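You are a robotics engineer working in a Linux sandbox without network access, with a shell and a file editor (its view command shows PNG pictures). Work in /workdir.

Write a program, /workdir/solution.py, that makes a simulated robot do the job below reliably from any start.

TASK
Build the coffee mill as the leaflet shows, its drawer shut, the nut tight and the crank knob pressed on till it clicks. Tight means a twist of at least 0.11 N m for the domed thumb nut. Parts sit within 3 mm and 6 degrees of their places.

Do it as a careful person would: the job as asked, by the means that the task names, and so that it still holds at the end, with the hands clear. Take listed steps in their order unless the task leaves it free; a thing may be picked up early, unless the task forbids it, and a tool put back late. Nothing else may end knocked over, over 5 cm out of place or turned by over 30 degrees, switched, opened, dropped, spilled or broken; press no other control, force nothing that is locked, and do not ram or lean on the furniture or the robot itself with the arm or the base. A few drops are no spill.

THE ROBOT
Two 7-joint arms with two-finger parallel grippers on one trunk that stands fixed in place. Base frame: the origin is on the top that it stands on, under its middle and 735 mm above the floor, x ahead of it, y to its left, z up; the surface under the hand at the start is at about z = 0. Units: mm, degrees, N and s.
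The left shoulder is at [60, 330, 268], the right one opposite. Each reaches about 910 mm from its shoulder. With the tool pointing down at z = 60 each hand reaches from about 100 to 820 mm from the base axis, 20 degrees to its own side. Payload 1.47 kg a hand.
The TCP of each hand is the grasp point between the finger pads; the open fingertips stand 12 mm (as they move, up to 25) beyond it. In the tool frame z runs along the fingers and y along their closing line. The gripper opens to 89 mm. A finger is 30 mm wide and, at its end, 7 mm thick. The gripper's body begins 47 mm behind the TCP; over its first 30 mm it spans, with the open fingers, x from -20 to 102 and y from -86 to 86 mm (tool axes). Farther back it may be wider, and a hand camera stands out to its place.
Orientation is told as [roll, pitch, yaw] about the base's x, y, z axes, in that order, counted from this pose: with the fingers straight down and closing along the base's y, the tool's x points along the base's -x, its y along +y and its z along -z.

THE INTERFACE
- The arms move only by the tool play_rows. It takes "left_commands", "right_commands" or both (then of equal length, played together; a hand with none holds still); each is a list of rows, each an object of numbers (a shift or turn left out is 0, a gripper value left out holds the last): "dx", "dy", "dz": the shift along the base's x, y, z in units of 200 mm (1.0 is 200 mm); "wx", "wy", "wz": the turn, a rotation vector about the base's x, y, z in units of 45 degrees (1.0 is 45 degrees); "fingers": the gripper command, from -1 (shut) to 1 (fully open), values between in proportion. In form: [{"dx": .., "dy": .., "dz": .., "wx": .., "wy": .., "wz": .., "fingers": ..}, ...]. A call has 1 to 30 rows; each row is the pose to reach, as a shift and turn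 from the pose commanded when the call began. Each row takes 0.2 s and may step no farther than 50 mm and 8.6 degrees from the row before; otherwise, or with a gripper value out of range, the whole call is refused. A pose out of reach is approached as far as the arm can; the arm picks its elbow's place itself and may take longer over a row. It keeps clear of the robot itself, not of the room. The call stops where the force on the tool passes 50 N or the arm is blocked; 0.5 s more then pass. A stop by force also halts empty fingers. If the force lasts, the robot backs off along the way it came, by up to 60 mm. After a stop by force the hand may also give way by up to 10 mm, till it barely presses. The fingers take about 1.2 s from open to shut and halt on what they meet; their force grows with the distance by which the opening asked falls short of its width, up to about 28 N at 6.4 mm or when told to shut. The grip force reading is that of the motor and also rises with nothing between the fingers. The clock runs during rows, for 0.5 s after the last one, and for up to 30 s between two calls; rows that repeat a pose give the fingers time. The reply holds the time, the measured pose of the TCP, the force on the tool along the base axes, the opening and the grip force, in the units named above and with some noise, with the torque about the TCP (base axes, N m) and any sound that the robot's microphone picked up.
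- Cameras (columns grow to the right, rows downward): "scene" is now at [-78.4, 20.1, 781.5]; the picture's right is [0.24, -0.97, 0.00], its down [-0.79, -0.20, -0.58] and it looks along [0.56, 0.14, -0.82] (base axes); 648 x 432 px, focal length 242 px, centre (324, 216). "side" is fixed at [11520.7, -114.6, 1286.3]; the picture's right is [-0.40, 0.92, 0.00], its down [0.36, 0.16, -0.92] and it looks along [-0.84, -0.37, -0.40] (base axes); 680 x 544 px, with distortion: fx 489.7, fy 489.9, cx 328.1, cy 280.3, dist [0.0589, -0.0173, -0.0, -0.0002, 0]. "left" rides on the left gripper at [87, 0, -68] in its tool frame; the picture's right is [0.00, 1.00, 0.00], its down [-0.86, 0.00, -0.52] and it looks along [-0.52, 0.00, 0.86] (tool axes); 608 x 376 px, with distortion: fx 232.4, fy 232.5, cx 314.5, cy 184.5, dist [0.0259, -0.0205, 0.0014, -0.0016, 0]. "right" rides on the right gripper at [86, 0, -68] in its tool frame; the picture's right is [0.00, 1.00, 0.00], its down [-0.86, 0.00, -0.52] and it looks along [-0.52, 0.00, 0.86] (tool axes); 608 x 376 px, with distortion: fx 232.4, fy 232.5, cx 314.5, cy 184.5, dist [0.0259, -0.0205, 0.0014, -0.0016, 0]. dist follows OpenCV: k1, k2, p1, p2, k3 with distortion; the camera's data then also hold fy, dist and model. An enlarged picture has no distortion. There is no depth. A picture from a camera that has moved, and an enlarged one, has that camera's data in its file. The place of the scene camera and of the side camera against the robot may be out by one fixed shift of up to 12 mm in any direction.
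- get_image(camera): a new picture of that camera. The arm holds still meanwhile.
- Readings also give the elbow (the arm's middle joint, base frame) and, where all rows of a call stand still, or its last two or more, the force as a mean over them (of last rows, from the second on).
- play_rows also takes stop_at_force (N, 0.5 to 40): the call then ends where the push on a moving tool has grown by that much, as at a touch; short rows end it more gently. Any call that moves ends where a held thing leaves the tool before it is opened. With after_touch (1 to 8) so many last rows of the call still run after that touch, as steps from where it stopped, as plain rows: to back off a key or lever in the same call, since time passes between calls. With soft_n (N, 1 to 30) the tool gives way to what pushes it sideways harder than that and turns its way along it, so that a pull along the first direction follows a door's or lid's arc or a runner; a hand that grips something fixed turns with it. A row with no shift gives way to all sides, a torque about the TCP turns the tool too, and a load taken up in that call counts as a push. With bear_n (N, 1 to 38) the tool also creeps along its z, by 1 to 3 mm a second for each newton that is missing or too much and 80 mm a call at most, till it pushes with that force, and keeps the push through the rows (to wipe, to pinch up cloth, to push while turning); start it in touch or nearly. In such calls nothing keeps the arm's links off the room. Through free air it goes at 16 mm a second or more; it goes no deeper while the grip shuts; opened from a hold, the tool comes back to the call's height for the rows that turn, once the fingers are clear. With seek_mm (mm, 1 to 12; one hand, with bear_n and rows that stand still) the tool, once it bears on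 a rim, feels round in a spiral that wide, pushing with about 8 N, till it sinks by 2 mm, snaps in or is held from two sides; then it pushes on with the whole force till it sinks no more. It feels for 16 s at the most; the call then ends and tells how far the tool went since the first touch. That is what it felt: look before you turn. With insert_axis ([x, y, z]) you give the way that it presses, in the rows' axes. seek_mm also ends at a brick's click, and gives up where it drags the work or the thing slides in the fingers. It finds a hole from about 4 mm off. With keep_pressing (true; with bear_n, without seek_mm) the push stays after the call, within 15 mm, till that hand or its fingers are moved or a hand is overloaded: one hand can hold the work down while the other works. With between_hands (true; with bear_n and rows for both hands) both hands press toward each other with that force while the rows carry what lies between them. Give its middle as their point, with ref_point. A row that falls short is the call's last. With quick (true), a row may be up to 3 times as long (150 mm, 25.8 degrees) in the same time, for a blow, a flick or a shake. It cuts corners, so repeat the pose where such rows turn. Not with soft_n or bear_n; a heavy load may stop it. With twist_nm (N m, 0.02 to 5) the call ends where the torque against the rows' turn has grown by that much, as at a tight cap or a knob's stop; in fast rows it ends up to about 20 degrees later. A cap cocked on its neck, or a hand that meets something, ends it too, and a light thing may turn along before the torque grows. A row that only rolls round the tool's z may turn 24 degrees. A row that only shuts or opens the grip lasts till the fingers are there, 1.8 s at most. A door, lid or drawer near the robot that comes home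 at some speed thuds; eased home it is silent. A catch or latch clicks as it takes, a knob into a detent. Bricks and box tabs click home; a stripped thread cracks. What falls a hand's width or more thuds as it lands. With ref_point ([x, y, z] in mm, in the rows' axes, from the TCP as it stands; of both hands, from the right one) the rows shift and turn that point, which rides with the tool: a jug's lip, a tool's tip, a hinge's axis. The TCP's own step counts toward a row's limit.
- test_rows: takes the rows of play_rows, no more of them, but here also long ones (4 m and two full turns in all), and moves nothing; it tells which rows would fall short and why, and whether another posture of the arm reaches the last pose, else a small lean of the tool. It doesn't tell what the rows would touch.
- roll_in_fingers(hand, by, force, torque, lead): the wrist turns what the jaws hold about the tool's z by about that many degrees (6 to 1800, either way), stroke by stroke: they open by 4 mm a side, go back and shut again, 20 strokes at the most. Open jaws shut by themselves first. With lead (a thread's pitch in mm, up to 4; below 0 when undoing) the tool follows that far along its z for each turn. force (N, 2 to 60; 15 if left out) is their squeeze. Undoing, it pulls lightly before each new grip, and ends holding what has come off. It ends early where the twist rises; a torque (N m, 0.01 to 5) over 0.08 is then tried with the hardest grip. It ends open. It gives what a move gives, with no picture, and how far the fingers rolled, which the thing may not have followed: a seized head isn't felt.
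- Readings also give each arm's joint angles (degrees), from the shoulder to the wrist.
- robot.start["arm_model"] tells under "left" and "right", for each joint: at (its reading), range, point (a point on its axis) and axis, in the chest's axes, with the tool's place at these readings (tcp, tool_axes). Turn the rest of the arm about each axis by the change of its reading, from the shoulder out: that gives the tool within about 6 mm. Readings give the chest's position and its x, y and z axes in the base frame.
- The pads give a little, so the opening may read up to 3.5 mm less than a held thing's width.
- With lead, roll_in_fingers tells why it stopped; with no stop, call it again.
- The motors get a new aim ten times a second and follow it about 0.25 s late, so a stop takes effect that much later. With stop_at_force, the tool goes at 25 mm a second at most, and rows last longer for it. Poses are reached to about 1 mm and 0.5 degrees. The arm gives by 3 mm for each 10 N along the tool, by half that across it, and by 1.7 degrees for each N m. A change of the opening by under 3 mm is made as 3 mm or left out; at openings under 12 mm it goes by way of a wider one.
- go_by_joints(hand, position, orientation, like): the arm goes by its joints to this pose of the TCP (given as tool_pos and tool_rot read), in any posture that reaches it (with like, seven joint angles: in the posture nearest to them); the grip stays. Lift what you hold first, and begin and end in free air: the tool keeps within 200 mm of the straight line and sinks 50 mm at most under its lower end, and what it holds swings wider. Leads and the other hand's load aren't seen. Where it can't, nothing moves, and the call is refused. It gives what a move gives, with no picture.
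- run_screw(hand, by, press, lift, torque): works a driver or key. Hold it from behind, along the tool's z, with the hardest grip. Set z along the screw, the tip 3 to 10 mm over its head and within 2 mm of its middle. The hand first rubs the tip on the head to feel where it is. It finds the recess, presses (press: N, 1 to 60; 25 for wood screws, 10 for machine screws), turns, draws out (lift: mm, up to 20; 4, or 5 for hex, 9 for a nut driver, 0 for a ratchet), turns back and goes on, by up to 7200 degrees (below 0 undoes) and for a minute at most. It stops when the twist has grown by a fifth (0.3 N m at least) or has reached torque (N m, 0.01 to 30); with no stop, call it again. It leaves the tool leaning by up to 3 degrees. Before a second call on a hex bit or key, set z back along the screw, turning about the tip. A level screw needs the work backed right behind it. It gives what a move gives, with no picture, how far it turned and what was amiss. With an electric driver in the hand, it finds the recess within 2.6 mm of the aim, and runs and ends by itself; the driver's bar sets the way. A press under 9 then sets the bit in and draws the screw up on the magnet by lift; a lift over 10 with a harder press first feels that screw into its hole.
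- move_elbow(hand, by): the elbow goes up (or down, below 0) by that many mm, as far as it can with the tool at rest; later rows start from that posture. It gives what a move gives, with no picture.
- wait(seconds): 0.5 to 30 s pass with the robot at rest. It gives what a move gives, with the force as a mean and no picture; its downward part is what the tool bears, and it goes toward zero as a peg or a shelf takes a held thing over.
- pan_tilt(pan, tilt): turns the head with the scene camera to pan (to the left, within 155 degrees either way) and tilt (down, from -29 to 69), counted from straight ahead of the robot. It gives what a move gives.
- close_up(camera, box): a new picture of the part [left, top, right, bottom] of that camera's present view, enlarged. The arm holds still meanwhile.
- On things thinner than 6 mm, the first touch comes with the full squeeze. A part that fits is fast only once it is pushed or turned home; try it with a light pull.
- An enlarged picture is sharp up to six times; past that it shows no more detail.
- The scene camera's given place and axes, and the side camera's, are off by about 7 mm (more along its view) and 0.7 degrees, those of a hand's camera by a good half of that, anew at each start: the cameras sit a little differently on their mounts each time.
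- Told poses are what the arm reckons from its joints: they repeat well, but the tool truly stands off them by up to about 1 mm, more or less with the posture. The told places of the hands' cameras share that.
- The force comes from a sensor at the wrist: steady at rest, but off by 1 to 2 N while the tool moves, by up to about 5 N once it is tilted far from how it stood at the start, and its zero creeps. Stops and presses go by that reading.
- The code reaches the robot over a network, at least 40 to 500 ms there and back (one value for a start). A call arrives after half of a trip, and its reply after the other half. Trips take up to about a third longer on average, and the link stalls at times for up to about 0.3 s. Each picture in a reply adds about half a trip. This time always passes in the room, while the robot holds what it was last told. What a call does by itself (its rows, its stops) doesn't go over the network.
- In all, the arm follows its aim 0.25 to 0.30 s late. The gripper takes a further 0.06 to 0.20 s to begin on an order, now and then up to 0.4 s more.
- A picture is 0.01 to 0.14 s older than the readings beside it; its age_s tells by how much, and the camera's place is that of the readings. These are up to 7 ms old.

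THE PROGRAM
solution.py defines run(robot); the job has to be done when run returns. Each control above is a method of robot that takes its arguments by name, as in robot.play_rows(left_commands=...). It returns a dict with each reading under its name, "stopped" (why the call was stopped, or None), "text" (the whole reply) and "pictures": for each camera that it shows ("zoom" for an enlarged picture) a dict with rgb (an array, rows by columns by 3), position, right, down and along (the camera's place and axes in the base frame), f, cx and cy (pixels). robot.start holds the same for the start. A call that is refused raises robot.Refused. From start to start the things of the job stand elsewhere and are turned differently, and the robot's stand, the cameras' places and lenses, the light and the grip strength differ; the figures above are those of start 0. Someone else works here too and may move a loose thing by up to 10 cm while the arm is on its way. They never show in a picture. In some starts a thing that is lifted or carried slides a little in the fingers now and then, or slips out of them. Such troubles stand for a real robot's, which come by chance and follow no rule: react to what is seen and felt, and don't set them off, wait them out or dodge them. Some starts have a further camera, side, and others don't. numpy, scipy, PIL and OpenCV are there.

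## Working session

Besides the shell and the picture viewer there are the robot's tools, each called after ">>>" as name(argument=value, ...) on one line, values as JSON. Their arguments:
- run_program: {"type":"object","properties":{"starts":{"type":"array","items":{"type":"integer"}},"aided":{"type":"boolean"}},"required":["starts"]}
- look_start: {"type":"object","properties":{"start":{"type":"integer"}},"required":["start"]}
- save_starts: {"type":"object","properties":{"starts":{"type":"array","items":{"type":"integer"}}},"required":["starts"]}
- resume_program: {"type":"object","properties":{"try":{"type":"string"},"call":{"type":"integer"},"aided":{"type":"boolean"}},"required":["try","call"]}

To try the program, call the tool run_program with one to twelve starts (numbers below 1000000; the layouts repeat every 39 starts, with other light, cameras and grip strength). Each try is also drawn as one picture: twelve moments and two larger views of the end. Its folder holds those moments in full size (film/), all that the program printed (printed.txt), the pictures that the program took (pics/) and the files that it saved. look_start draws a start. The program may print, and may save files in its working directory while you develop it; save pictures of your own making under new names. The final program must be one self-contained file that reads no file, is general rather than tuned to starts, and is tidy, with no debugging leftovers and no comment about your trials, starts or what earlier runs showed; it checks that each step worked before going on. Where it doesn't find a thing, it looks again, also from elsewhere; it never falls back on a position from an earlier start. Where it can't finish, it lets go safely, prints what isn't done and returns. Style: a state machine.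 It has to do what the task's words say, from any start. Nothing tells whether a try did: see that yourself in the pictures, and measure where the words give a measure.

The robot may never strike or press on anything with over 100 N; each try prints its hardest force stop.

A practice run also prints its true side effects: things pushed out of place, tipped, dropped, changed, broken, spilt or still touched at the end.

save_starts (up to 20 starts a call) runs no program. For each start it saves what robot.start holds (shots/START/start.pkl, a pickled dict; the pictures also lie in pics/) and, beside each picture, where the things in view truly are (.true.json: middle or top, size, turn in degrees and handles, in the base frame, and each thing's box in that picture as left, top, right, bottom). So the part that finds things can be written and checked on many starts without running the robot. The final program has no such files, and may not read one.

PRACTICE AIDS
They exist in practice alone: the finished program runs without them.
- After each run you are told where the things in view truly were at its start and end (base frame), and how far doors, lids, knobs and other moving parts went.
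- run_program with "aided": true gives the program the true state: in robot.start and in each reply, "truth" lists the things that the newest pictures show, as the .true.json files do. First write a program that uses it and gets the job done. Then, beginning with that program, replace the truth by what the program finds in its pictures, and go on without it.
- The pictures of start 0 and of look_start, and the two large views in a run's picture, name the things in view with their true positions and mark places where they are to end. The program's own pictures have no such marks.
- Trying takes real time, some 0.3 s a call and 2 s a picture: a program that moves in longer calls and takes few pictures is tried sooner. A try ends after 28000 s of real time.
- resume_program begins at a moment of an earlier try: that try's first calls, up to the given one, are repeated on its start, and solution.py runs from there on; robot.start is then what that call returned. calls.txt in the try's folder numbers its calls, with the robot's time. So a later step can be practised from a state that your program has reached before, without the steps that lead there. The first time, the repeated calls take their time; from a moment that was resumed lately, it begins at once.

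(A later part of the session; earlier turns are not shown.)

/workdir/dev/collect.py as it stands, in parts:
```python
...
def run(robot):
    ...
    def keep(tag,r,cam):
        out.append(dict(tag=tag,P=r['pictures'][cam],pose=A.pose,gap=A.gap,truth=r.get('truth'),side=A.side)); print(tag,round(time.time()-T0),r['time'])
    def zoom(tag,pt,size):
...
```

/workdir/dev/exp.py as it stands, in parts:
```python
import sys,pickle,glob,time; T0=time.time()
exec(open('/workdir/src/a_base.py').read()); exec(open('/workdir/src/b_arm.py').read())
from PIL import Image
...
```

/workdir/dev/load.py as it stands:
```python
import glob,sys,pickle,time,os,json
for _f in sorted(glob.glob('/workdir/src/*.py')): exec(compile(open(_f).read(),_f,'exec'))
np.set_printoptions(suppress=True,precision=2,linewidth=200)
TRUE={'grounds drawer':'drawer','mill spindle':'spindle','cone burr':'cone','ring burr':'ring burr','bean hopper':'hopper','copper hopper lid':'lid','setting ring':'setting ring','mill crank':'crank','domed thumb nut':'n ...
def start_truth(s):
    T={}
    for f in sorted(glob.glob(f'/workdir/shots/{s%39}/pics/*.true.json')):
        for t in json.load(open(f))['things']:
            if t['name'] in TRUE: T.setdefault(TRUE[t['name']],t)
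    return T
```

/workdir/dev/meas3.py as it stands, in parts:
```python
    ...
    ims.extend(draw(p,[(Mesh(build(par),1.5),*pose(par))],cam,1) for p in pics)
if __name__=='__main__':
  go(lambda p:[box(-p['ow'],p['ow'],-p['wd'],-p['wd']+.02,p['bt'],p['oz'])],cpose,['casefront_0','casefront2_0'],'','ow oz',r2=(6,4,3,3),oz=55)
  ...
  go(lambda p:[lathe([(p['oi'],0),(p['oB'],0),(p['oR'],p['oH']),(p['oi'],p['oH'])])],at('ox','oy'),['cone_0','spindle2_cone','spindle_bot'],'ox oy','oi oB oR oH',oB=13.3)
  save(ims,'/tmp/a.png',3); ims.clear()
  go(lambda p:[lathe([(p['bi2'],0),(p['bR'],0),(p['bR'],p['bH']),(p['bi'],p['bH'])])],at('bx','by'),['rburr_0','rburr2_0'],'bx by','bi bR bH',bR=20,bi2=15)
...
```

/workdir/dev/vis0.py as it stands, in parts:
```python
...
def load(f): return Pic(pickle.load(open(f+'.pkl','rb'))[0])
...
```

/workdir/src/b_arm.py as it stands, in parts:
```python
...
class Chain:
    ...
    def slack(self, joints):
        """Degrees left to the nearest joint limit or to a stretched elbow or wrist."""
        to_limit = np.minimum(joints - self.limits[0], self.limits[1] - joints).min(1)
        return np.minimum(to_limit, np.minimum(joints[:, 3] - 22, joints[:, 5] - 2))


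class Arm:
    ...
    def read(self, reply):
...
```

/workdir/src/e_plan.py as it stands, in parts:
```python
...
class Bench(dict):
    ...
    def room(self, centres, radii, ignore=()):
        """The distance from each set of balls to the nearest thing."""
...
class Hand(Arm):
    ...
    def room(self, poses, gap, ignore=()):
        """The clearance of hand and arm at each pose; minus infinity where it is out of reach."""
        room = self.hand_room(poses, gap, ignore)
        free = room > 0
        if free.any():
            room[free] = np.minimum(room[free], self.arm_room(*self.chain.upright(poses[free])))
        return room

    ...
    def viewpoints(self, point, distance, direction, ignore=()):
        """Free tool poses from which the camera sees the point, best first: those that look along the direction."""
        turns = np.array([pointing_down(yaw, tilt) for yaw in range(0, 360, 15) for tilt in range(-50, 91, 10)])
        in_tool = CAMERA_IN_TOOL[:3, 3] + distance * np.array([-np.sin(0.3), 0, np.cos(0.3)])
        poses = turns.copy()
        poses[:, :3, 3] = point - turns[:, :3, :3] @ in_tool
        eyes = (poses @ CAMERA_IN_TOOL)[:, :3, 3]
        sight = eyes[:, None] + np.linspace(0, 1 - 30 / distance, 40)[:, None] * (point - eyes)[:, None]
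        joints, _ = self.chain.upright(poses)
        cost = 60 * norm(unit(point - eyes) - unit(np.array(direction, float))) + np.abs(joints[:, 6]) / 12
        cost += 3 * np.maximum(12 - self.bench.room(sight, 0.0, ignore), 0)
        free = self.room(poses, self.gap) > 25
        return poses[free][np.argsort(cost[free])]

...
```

```bash
cd /workdir; python3 - <<'E'
import re
p='src/b_arm.py'; s=open(p).read(); s=s.replace("joints[:, 5] - 2))","joints[:, 5] - 10))"); open(p,'w').write(s)
p='src/e_plan.py'; s=open(p).read()
s=s.replace("cost += 3 * np.maximum(12 - self.bench.room(sight, 0.0, ignore), 0)","cost += 3 * np.maximum(12 - self.bench.room(sight, 0.0, ignore), 0) + np.maximum(20 - self.chain.slack(joints), 0)")
open(p,'w').write(s)
E
```

```text
(no output)
```

>>> run_program(starts=[1,2,27,19], aided=true)

```text
start 1: the program crashed; ended at 12 s after 6 calls; force stops 0; side effects: none; picture: runs/025_start1/film.png
truly, at the start (base frame, mm): grounds drawer middle [562.0, 282.0, 34.0], turned 106.0 degrees; mill spindle middle [715.0, 108.0, 73.0], turned 180.0 degrees; cone burr middle [857.0, 109.0, 22.0], turned 45.0 degrees; ring burr middle [755.0, 168.0, 24.0], turned -135.0 degrees; bean hopper middle [405.0, 125.0, 31.0], turned 20.0 degrees; copper hopper lid middle [241.0, 97.0, 21.0], turned 117.0 degrees; setting ring middle [244.0, 348.0, 13.0], turned 177.0 degrees; mill crank middle [376.0, 244.0, 26.0], turned 158.0 degrees; domed thumb nut middle [340.0, 361.0, 19.0], turned -2.0 degrees; wooden crank knob middle [274.0, 224.0, 21.0], turned -128.0 degrees; coffee mill leaflet middle [555.0, -63.0, 142.0], turned 180.0 degrees; inlaid mill case middle [555.0, 152.0, 58.0], turned 180.0 degrees; coffee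 mill board middle [555.0, 108.0, 14.0], turned 180.0 degrees
truly, at the end (base frame, mm): grounds drawer middle [562.0, 282.0, 34.0], turned 106.0 degrees; mill spindle middle [715.0, 108.0, 73.0], turned 180.0 degrees; cone burr middle [857.0, 109.0, 22.0], turned 45.0 degrees; ring burr middle [755.0, 168.0, 24.0], turned -135.0 degrees; bean hopper middle [405.0, 125.0, 31.0], turned 20.0 degrees; copper hopper lid middle [241.0, 97.0, 21.0], turned 117.0 degrees; setting ring middle [244.0, 348.0, 13.0], turned 177.0 degrees; mill crank middle [376.0, 244.0, 26.0], turned 158.0 degrees; domed thumb nut middle [340.0, 361.0, 19.0], turned -2.0 degrees; wooden crank knob middle [274.0, 224.0, 21.0], turned -128.0 degrees
Traceback (most recent call last):
  File "<string>", line 16, in run
  File "<string>", line 12, in keep
KeyError: 'time'

start 2: the program crashed; ended at 11 s after 6 calls; force stops 0; side effects: none; picture: runs/025_start2/film.png
truly, at the start (base frame, mm): grounds drawer middle [403.0, -336.0, 34.0], turned -92.0 degrees; mill spindle middle [385.0, -158.0, 73.0], turned 0.0 degrees; cone burr middle [215.0, -195.0, 22.0], turned -124.0 degrees; ring burr middle [285.0, -241.0, 24.0], turned 52.0 degrees; bean hopper middle [693.0, -175.0, 31.0], turned 72.0 degrees; copper hopper lid middle [866.0, -179.0, 21.0], turned -22.0 degrees; setting ring middle [592.0, -400.0, 13.0], turned -11.0 degrees; mill crank middle [898.0, -350.0, 22.0], turned 154.0 degrees; domed thumb nut middle [672.0, -327.0, 19.0], turned -170.0 degrees; wooden crank knob middle [630.0, -297.0, 21.0], turned -76.0 degrees; coffee mill leaflet middle [545.0, 13.0, 142.0], turned 0.0 degrees; inlaid mill case middle [545.0, -202.0, 58.0],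 turned 0.0 degrees; coffee mill board middle [545.0, -158.0, 14.0], turned 0.0 degrees
truly, at the end (base frame, mm): grounds drawer middle [403.0, -336.0, 34.0], turned -92.0 degrees; mill spindle middle [385.0, -158.0, 73.0], turned 0.0 degrees; cone burr middle [215.0, -195.0, 22.0], turned -124.0 degrees; ring burr middle [285.0, -241.0, 24.0], turned 52.0 degrees; bean hopper middle [693.0, -175.0, 31.0], turned 72.0 degrees; copper hopper lid middle [866.0, -179.0, 21.0], turned -22.0 degrees; setting ring middle [592.0, -400.0, 13.0], turned -11.0 degrees; mill crank middle [898.0, -350.0, 22.0], turned 154.0 degrees; domed thumb nut middle [672.0, -327.0, 19.0], turned -170.0 degrees; wooden crank knob middle [630.0, -297.0, 21.0], turned -76.0 degrees
Traceback (most recent call last):
  File "<string>", line 16, in run
  File "<string>", line 12, in keep
KeyError: 'time'

start 27: the program crashed; ended at 11 s after 6 calls; force stops 0; side effects: none; picture: runs/025_start27/film.png
truly, at the start (base frame, mm): grounds drawer middle [196.0, -198.0, 34.0], turned 179.0 degrees; mill spindle middle [385.0, -108.0, 73.0], turned 0.0 degrees; cone burr middle [351.0, -70.0, 22.0], turned 174.0 degrees; ring burr middle [494.0, -306.0, 24.0], turned -165.0 degrees; bean hopper middle [695.0, -140.0, 31.0], turned 51.0 degrees; copper hopper lid middle [892.0, -116.0, 21.0], turned -120.0 degrees; setting ring middle [590.0, -331.0, 13.0], turned 177.0 degrees; mill crank middle [605.0, -354.0, 26.0], turned 34.0 degrees; domed thumb nut middle [749.0, -261.0, 19.0], turned -52.0 degrees; wooden crank knob middle [621.0, -263.0, 21.0], turned 37.0 degrees; coffee mill leaflet middle [545.0, 63.0, 142.0], turned 0.0 degrees; inlaid mill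 case middle [545.0, -152.0, 58.0], turned 0.0 degrees; coffee mill board middle [545.0, -108.0, 14.0], turned 0.0 degrees
truly, at the end (base frame, mm): grounds drawer middle [196.0, -198.0, 34.0], turned 179.0 degrees; mill spindle middle [385.0, -108.0, 73.0], turned 0.0 degrees; cone burr middle [351.0, -70.0, 22.0], turned 174.0 degrees; ring burr middle [494.0, -306.0, 24.0], turned -165.0 degrees; bean hopper middle [695.0, -140.0, 31.0], turned 51.0 degrees; copper hopper lid middle [892.0, -116.0, 21.0], turned -120.0 degrees; setting ring middle [590.0, -331.0, 13.0], turned 177.0 degrees; mill crank middle [605.0, -354.0, 26.0], turned 34.0 degrees; domed thumb nut middle [749.0, -261.0, 19.0], turned -52.0 degrees; wooden crank knob middle [621.0, -263.0, 21.0], turned 37.0 degrees
Traceback (most recent call last):
  File "<string>", line 16, in run
  File "<string>", line 12, in keep
KeyError: 'time'

start 19: the program crashed; ended at 11 s after 6 calls; force stops 0; side effects: none; picture: runs/025_start19/film.png
truly, at the start (base frame, mm): grounds drawer middle [677.0, 296.0, 34.0], turned -149.0 degrees; mill spindle middle [715.0, 108.0, 73.0], turned 180.0 degrees; cone burr middle [798.0, 66.0, 22.0], turned 104.0 degrees; ring burr middle [892.0, 284.0, 24.0], turned 101.0 degrees; bean hopper middle [367.0, 108.0, 31.0], turned -89.0 degrees; copper hopper lid middle [235.0, 125.0, 21.0], turned -178.0 degrees; setting ring middle [446.0, 342.0, 13.0], turned -76.0 degrees; mill crank middle [316.0, 219.0, 26.0], turned 155.0 degrees; domed thumb nut middle [562.0, 350.0, 19.0], turned 31.0 degrees; wooden crank knob middle [223.0, 329.0, 21.0], turned -1.0 degrees; coffee mill leaflet middle [555.0, -63.0, 142.0], turned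 180.0 degrees; inlaid mill case middle [555.0, 152.0, 58.0], turned 180.0 degrees; coffee mill board middle [555.0, 108.0, 14.0], turned 180.0 degrees
truly, at the end (base frame, mm): grounds drawer middle [677.0, 296.0, 34.0], turned -149.0 degrees; mill spindle middle [715.0, 108.0, 73.0], turned 180.0 degrees; cone burr middle [798.0, 66.0, 22.0], turned 104.0 degrees; ring burr middle [892.0, 284.0, 24.0], turned 101.0 degrees; bean hopper middle [367.0, 108.0, 31.0], turned -89.0 degrees; copper hopper lid middle [235.0, 125.0, 21.0], turned -178.0 degrees; setting ring middle [446.0, 342.0, 13.0], turned -76.0 degrees; mill crank middle [316.0, 219.0, 26.0], turned 155.0 degrees; domed thumb nut middle [562.0, 350.0, 19.0], turned 31.0 degrees; wooden crank knob middle [223.0, 329.0, 21.0], turned -1.0 degrees
Traceback (most recent call last):
  File "<string>", line 16, in run
  File "<string>", line 12, in keep
KeyError: 'time'
```

```bash
cd /workdir; ls -la --time-style=full-iso data; for d in $(ls -d runs/*/ | tail -4); do echo $d; head -8 $d/printed.txt; tail -3 $d/printed.txt; done
```

```text
total 8
drwxr-xr-x  2 agent agent 4096 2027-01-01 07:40:05.927941815 +0000 .
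drwxr-xr-x 10 agent agent 4096 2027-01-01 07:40:05.927941815 +0000 ..
runs/025_start1/
Traceback (most recent call last):
  File "<string>", line 16, in run
  File "<string>", line 12, in keep
KeyError: 'time'
  File "<string>", line 16, in run
  File "<string>", line 12, in keep
KeyError: 'time'
runs/025_start19/
Traceback (most recent call last):
  File "<string>", line 16, in run
  File "<string>", line 12, in keep
KeyError: 'time'
  File "<string>", line 16, in run
  File "<string>", line 12, in keep
KeyError: 'time'
runs/025_start2/
Traceback (most recent call last):
  File "<string>", line 16, in run
  File "<string>", line 12, in keep
KeyError: 'time'
  File "<string>", line 16, in run
  File "<string>", line 12, in keep
KeyError: 'time'
runs/025_start27/
Traceback (most recent call last):
  File "<string>", line 16, in run
  File "<string>", line 12, in keep
KeyError: 'time'
  File "<string>", line 16, in run
  File "<string>", line 12, in keep
KeyError: 'time'
```

```bash
cd /workdir; sed -i "s/print(tag,round(time.time()-T0),r\['time'\])/print(tag,round(time.time()-T0),time.strftime('%T'))/" dev/collect.py
```

```text
(no output)
```

>>> run_program(starts=[1,2,27,19], aided=true)

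```text
start 1: the program ran to its end; ended at 48 s after 31 calls; force stops 0; side effects: none; picture: runs/026_start1/film.png
truly, at the start (base frame, mm): grounds drawer middle [562.0, 282.0, 34.0], turned 106.0 degrees; mill spindle middle [715.0, 108.0, 73.0], turned 180.0 degrees; cone burr middle [857.0, 109.0, 22.0], turned 45.0 degrees; ring burr middle [755.0, 168.0, 24.0], turned -135.0 degrees; bean hopper middle [405.0, 125.0, 31.0], turned 20.0 degrees; copper hopper lid middle [241.0, 97.0, 21.0], turned 117.0 degrees; setting ring middle [244.0, 348.0, 13.0], turned 177.0 degrees; mill crank middle [376.0, 244.0, 26.0], turned 158.0 degrees; domed thumb nut middle [340.0, 361.0, 19.0], turned -2.0 degrees; wooden crank knob middle [274.0, 224.0, 21.0], turned -128.0 degrees; coffee mill leaflet middle [555.0, -63.0, 142.0], turned 180.0 degrees; inlaid mill case middle [555.0, 152.0, 58.0], turned 180.0 degrees; coffee mill board middle [555.0, 108.0, 14.0], turned 180.0 degrees
truly, at the end (base frame, mm): grounds drawer middle [562.0, 282.0, 34.0], turned 106.0 degrees; mill spindle middle [715.0, 108.0, 73.0], turned 180.0 degrees; cone burr middle [857.0, 109.0, 22.0], turned 45.0 degrees; ring burr middle [755.0, 168.0, 24.0], turned -135.0 degrees; bean hopper middle [405.0, 125.0, 31.0], turned 20.0 degrees; copper hopper lid middle [241.0, 97.0, 21.0], turned 117.0 degrees; setting ring middle [244.0, 348.0, 13.0], turned 177.0 degrees; mill crank middle [376.0, 244.0, 26.0], turned 158.0 degrees; domed thumb nut middle [340.0, 361.0, 19.0], turned -2.0 degrees; wooden crank knob middle [274.0, 224.0, 21.0], turned -128.0 degrees; inlaid mill case middle [555.0, 152.0, 58.0], turned 180.0 degrees
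scene 13 07:42:39
[-12.4   6.6  11.9 112.7  31.8  64.8  74.6] [555.   233.65 230.15]
cal0 18 07:42:43
leaflet 19 07:42:44
[ 1.7 38.9 18.9 60.3 -1.  99.4 33.5] [605.64 165.57 241.88]
cal1 24 07:42:49
[ -14.1  -14.    37.   132.8    1.1   40.  -157.3] [502.57 152.   241.88]
cal2 31 07:42:57
[-22.5   2.9  35.5 112.8   8.3  60.6 -65.8] [544.38 191.64 244.93]
cal3 37 07:43:02
[-11.8  28.   26.3  74.4 -11.8  60.5  -1.1] [734.82 238.14 314.97]
survey0 41 07:43:07
zoom spindle 42 07:43:08
zoom cone 43 07:43:08
zoom ring burr 44 07:43:09
[  3.5   6.2  17.7  94.4 -12.   80.9  98. ] [548.91 195.28 323.83]
survey1 49 07:43:14
zoom drawer 50 07:43:15
[ 27.8 -81.7  -3.9 157.6  -2.6  84.   -3.7] [232.6  256.92 314.97]
survey2 55 07:43:21
zoom hopper 56 07:43:22
zoom lid 57 07:43:23
zoom setting ring 58 07:43:24
zoom crank 59 07:43:25
zoom nut 60 07:43:26
zoom knob 61 07:43:27

start 2: the program ran to its end; ended at 42 s after 31 calls; force stops 0; side effects: none; picture: runs/026_start2/film.png
truly, at the start (base frame, mm): grounds drawer middle [403.0, -336.0, 34.0], turned -92.0 degrees; mill spindle middle [385.0, -158.0, 73.0], turned 0.0 degrees; cone burr middle [215.0, -195.0, 22.0], turned -124.0 degrees; ring burr middle [285.0, -241.0, 24.0], turned 52.0 degrees; bean hopper middle [693.0, -175.0, 31.0], turned 72.0 degrees; copper hopper lid middle [866.0, -179.0, 21.0], turned -22.0 degrees; setting ring middle [592.0, -400.0, 13.0], turned -11.0 degrees; mill crank middle [898.0, -350.0, 22.0], turned 154.0 degrees; domed thumb nut middle [672.0, -327.0, 19.0], turned -170.0 degrees; wooden crank knob middle [630.0, -297.0, 21.0], turned -76.0 degrees; coffee mill leaflet middle [545.0, 13.0, 142.0], turned 0.0 degrees; inlaid mill case middle [545.0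, -202.0, 58.0], turned 0.0 degrees; coffee mill board middle [545.0, -158.0, 14.0], turned 0.0 degrees
truly, at the end (base frame, mm): grounds drawer middle [403.0, -336.0, 34.0], turned -92.0 degrees; mill spindle middle [385.0, -158.0, 73.0], turned 0.0 degrees; cone burr middle [215.0, -195.0, 22.0], turned -124.0 degrees; ring burr middle [285.0, -241.0, 24.0], turned 52.0 degrees; bean hopper middle [693.0, -175.0, 31.0], turned 72.0 degrees; copper hopper lid middle [866.0, -179.0, 21.0], turned -22.0 degrees; setting ring middle [592.0, -400.0, 13.0], turned -11.0 degrees; mill crank middle [898.0, -350.0, 22.0], turned 154.0 degrees; domed thumb nut middle [672.0, -327.0, 19.0], turned -170.0 degrees; wooden crank knob middle [630.0, -297.0, 21.0], turned -76.0 degrees; inlaid mill case middle [545.0, -202.0, 58.0], turned 0.0 degrees; coffee mill board middle [545.0, -158.0, 14.0], turned 0.0 degrees; coffee mill leaflet middle [545.0, 13.0, 142.0], turned 0.0 degrees
scene 13 07:42:38
[-17.3   5.5  10.4 113.3  31.   68.4  69.5] [ 545.   -283.65  230.15]
cal0 18 07:42:43
leaflet 19 07:42:44
[-12.7 -18.   22.2 137.8  20.9  41.6 146. ] [ 499.6  -228.21  241.88]
cal1 23 07:42:48
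[-9.1 34.7 27.1 68.8 -4.9 97.2 31.3] [ 595.64 -215.57  241.88]
cal2 29 07:42:55
[-15.6 -23.9  29.  143.1  19.   39.  -14.5] [ 476.45 -220.37  235.13]
cal3 33 07:42:58
[ -6.  -89.    5.5 157.6  12.3  92.2 -17.6] [ 214.82 -288.14  314.97]
survey0 38 07:43:03
zoom drawer 39 07:43:04
zoom spindle 40 07:43:05
zoom cone 40 07:43:06
zoom ring burr 41 07:43:07
[-83.4 -19.1  86.7 100.8   9.5  78.4  76.9] [ 538.91 -245.28  323.83]
survey1 47 07:43:12
zoom setting ring 47 07:43:13
zoom nut 48 07:43:13
zoom knob 49 07:43:14
[-142.1  -30.4  130.2   78.4   32.8   63.8  -29.1] [ 724.82 -288.14  314.97]
survey2 54 07:43:19
zoom hopper 55 07:43:21
zoom lid 56 07:43:22
zoom crank 57 07:43:22

start 27: the program ran to its end; ended at 49 s after 32 calls; force stops 0; side effects: none; picture: runs/026_start27/film.png
truly, at the start (base frame, mm): grounds drawer middle [196.0, -198.0, 34.0], turned 179.0 degrees; mill spindle middle [385.0, -108.0, 73.0], turned 0.0 degrees; cone burr middle [351.0, -70.0, 22.0], turned 174.0 degrees; ring burr middle [494.0, -306.0, 24.0], turned -165.0 degrees; bean hopper middle [695.0, -140.0, 31.0], turned 51.0 degrees; copper hopper lid middle [892.0, -116.0, 21.0], turned -120.0 degrees; setting ring middle [590.0, -331.0, 13.0], turned 177.0 degrees; mill crank middle [605.0, -354.0, 26.0], turned 34.0 degrees; domed thumb nut middle [749.0, -261.0, 19.0], turned -52.0 degrees; wooden crank knob middle [621.0, -263.0, 21.0], turned 37.0 degrees; coffee mill leaflet middle [545.0, 63.0, 142.0], turned 0.0 degrees; inlaid mill case middle [545.0, -152.0, 58.0], turned 0.0 degrees; coffee mill board middle [545.0, -108.0, 14.0], turned 0.0 degrees
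truly, at the end (base frame, mm): grounds drawer middle [196.0, -198.0, 34.0], turned 179.0 degrees; mill spindle middle [385.0, -108.0, 73.0], turned 0.0 degrees; cone burr middle [351.0, -70.0, 22.0], turned 174.0 degrees; ring burr middle [494.0, -306.0, 24.0], turned -165.0 degrees; bean hopper middle [695.0, -140.0, 31.0], turned 51.0 degrees; copper hopper lid middle [892.0, -116.0, 21.0], turned -120.0 degrees; setting ring middle [590.0, -331.0, 13.0], turned 177.0 degrees; mill crank middle [605.0, -354.0, 26.0], turned 34.0 degrees; domed thumb nut middle [749.0, -261.0, 19.0], turned -52.0 degrees; wooden crank knob middle [621.0, -263.0, 21.0], turned 37.0 degrees; inlaid mill case middle [545.0, -152.0, 58.0], turned 0.0 degrees; coffee mill board middle [545.0, -108.0, 14.0], turned 0.0 degrees; coffee mill leaflet middle [545.0, 63.0, 142.0], turned 0.0 degrees
scene 13 07:42:40
[-13.4   4.7  12.7 115.1  32.3  64.6  74. ] [ 545.   -233.65  230.15]
cal0 18 07:42:45
leaflet 18 07:42:45
[   6.5  -13.6   17.9  134.5   -6.3   40.3 -151.2] [ 492.57 -152.    241.88]
cal1 29 07:42:56
[ 9.7 34.6  5.  65.4  6.8 97.5 29. ] [ 595.64 -165.57  241.88]
cal2 36 07:43:03
[ -1.7   0.6  14.3 115.   10.2  60.1 -67.4] [ 534.38 -191.64  244.93]
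cal3 41 07:43:08
[ -5.5 -85.1   7.6 156.8  18.7  90.9 -30.8] [ 222.6  -256.92  314.97]
survey0 46 07:43:13
zoom drawer 47 07:43:13
zoom spindle 47 07:43:14
zoom cone 48 07:43:15
[-87.6 -34.1  85.8  95.7  24.5  84.4  71.2] [ 538.91 -195.28  323.83]
survey1 53 07:43:20
zoom ring burr 54 07:43:21
zoom setting ring 54 07:43:21
zoom crank 55 07:43:22
zoom knob 56 07:43:23
[-135.4  -33.4  125.4   76.6   35.5   65.   -25.6] [ 724.82 -238.14  314.97]
survey2 60 07:43:27
zoom hopper 61 07:43:28
zoom lid 62 07:43:29
zoom nut 62 07:43:29

start 19: the program ran to its end; ended at 42 s after 31 calls; force stops 0; side effects: none; picture: runs/026_start19/film.png
truly, at the start (base frame, mm): grounds drawer middle [677.0, 296.0, 34.0], turned -149.0 degrees; mill spindle middle [715.0, 108.0, 73.0], turned 180.0 degrees; cone burr middle [798.0, 66.0, 22.0], turned 104.0 degrees; ring burr middle [892.0, 284.0, 24.0], turned 101.0 degrees; bean hopper middle [367.0, 108.0, 31.0], turned -89.0 degrees; copper hopper lid middle [235.0, 125.0, 21.0], turned -178.0 degrees; setting ring middle [446.0, 342.0, 13.0], turned -76.0 degrees; mill crank middle [316.0, 219.0, 26.0], turned 155.0 degrees; domed thumb nut middle [562.0, 350.0, 19.0], turned 31.0 degrees; wooden crank knob middle [223.0, 329.0, 21.0], turned -1.0 degrees; coffee mill leaflet middle [555.0, -63.0, 142.0], turned 180.0 degrees; inlaid mill case middle [555.0, 152.0, 58.0], turned 180.0 degrees; coffee mill board middle [555.0, 108.0, 14.0], turned 180.0 degrees
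truly, at the end (base frame, mm): grounds drawer middle [677.0, 296.0, 34.0], turned -149.0 degrees; mill spindle middle [715.0, 108.0, 73.0], turned 180.0 degrees; cone burr middle [798.0, 66.0, 22.0], turned 104.0 degrees; ring burr middle [892.0, 284.0, 24.0], turned 101.0 degrees; bean hopper middle [367.0, 108.0, 31.0], turned -89.0 degrees; copper hopper lid middle [235.0, 125.0, 21.0], turned -178.0 degrees; setting ring middle [446.0, 342.0, 13.0], turned -76.0 degrees; mill crank middle [316.0, 219.0, 26.0], turned 155.0 degrees; domed thumb nut middle [562.0, 350.0, 19.0], turned 31.0 degrees; wooden crank knob middle [223.0, 329.0, 21.0], turned -1.0 degrees; inlaid mill case middle [555.0, 152.0, 58.0], turned 180.0 degrees
scene 13 07:42:40
[-12.8   6.7  12.3 112.5  31.8  65.2  74.6] [555.   233.65 230.15]
cal0 18 07:42:45
leaflet 18 07:42:46
[ 1.4 38.8 19.3 60.6 -1.1 99.1 33.5] [605.64 165.57 241.88]
cal1 23 07:42:50
[ -14.3  -14.1   37.4  132.8    0.9   40.  -157.1] [502.57 152.   241.88]
cal2 31 07:42:58
[-22.8   3.2  35.9 112.6   8.1  60.6 -65.9] [544.38 191.64 244.93]
cal3 35 07:43:03
[-12.   27.8  26.4  74.9 -11.8  60.   -1.3] [734.82 238.14 314.97]
survey0 39 07:43:06
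zoom spindle 40 07:43:07
zoom cone 41 07:43:08
zoom ring burr 42 07:43:09
[  3.4   6.   17.7  94.6 -11.9  80.7  97.9] [548.91 195.28 323.83]
survey1 46 07:43:13
zoom drawer 47 07:43:14
zoom setting ring 47 07:43:14
zoom nut 48 07:43:15
[ 27.8 -81.5  -4.1 157.4  -2.6  84.2  -3.7] [232.6  256.92 314.97]
survey2 53 07:43:20
zoom hopper 54 07:43:21
zoom lid 55 07:43:22
zoom crank 55 07:43:23
zoom knob 56 07:43:23
```

```bash
cd /workdir; ls -la --time-style=full-iso data; for d in $(ls -d runs/*/ | tail -4); do echo $d; head -3 $d/printed.txt; tail -1 $d/printed.txt; done
```

```text
total 51944
drwxr-xr-x  2 agent agent     4096 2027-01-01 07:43:29.845581413 +0000 .
drwxr-xr-x 10 agent agent     4096 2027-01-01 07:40:05.927941815 +0000 ..
-rw-r--r--  1 agent agent 13292896 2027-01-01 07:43:27.125855733 +0000 1.pkl
-rw-r--r--  1 agent agent 13293496 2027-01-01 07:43:23.765581123 +0000 19.pkl
-rw-r--r--  1 agent agent 13293497 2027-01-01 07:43:23.013581087 +0000 2.pkl
-rw-r--r--  1 agent agent 13293797 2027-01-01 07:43:29.853581414 +0000 27.pkl
runs/026_start1/
scene 13 07:42:39
[-12.4   6.6  11.9 112.7  31.8  64.8  74.6] [555.   233.65 230.15]
cal0 18 07:42:43
zoom knob 61 07:43:27
runs/026_start19/
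scene 13 07:42:40
[-12.8   6.7  12.3 112.5  31.8  65.2  74.6] [555.   233.65 230.15]
cal0 18 07:42:45
zoom knob 56 07:43:23
runs/026_start2/
scene 13 07:42:38
[-17.3   5.5  10.4 113.3  31.   68.4  69.5] [ 545.   -283.65  230.15]
cal0 18 07:42:43
zoom crank 57 07:43:22
runs/026_start27/
scene 13 07:42:40
[-13.4   4.7  12.7 115.1  32.3  64.6  74. ] [ 545.   -233.65  230.15]
cal0 18 07:42:45
zoom nut 62 07:43:29
```

```bash
cd /workdir; cat > dev/show.py <<'E'
import sys,pickle,cv2,numpy as np,re
def sheet(ims,f='/tmp/a.png',cols=3,scale=1):
    ims=[cv2.resize(i,None,fx=scale,fy=scale,interpolation=cv2.INTER_AREA) for i in ims] if scale!=1 else ims
    h=max(i.shape[0] for i in ims); w=max(i.shape[1] for i in ims); W=np.zeros((h*((len(ims)+cols-1)//cols),w*cols,3),np.uint8)
    for k,i in enumerate(ims): W[k//cols*h:k//cols*h+i.shape[0],k%cols*w:k%cols*w+i.shape[1]]=i if i.ndim==3 else i[...,None]
    cv2.imwrite(f,W[...,::-1])
def label(im,t):
    im=np.ascontiguousarray(im).copy(); cv2.putText(im,t,(4,18),0,.6,(0,0,0),3); cv2.putText(im,t,(4,18),0,.6,(255,255,0),1); return im
if __name__=='__main__':
    pat,cols,scale=sys.argv[1],int(sys.argv[2]),float(sys.argv[3])
    sheet([label(d['P']['rgb'][::-1,::-1] if d['tag']!='scene' else d['P']['rgb'],f"{s} {d['tag']}") for s in sys.argv[4:] for d in pickle.load(open(f'/workdir/data/{s}.pkl','rb')) if re.search(pat,d['tag'])],cols=cols,scale=scale)
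E
python3 dev/show.py 'leaflet|survey' 4 0.8 1 2 27 19
```

```text
(no output)
```

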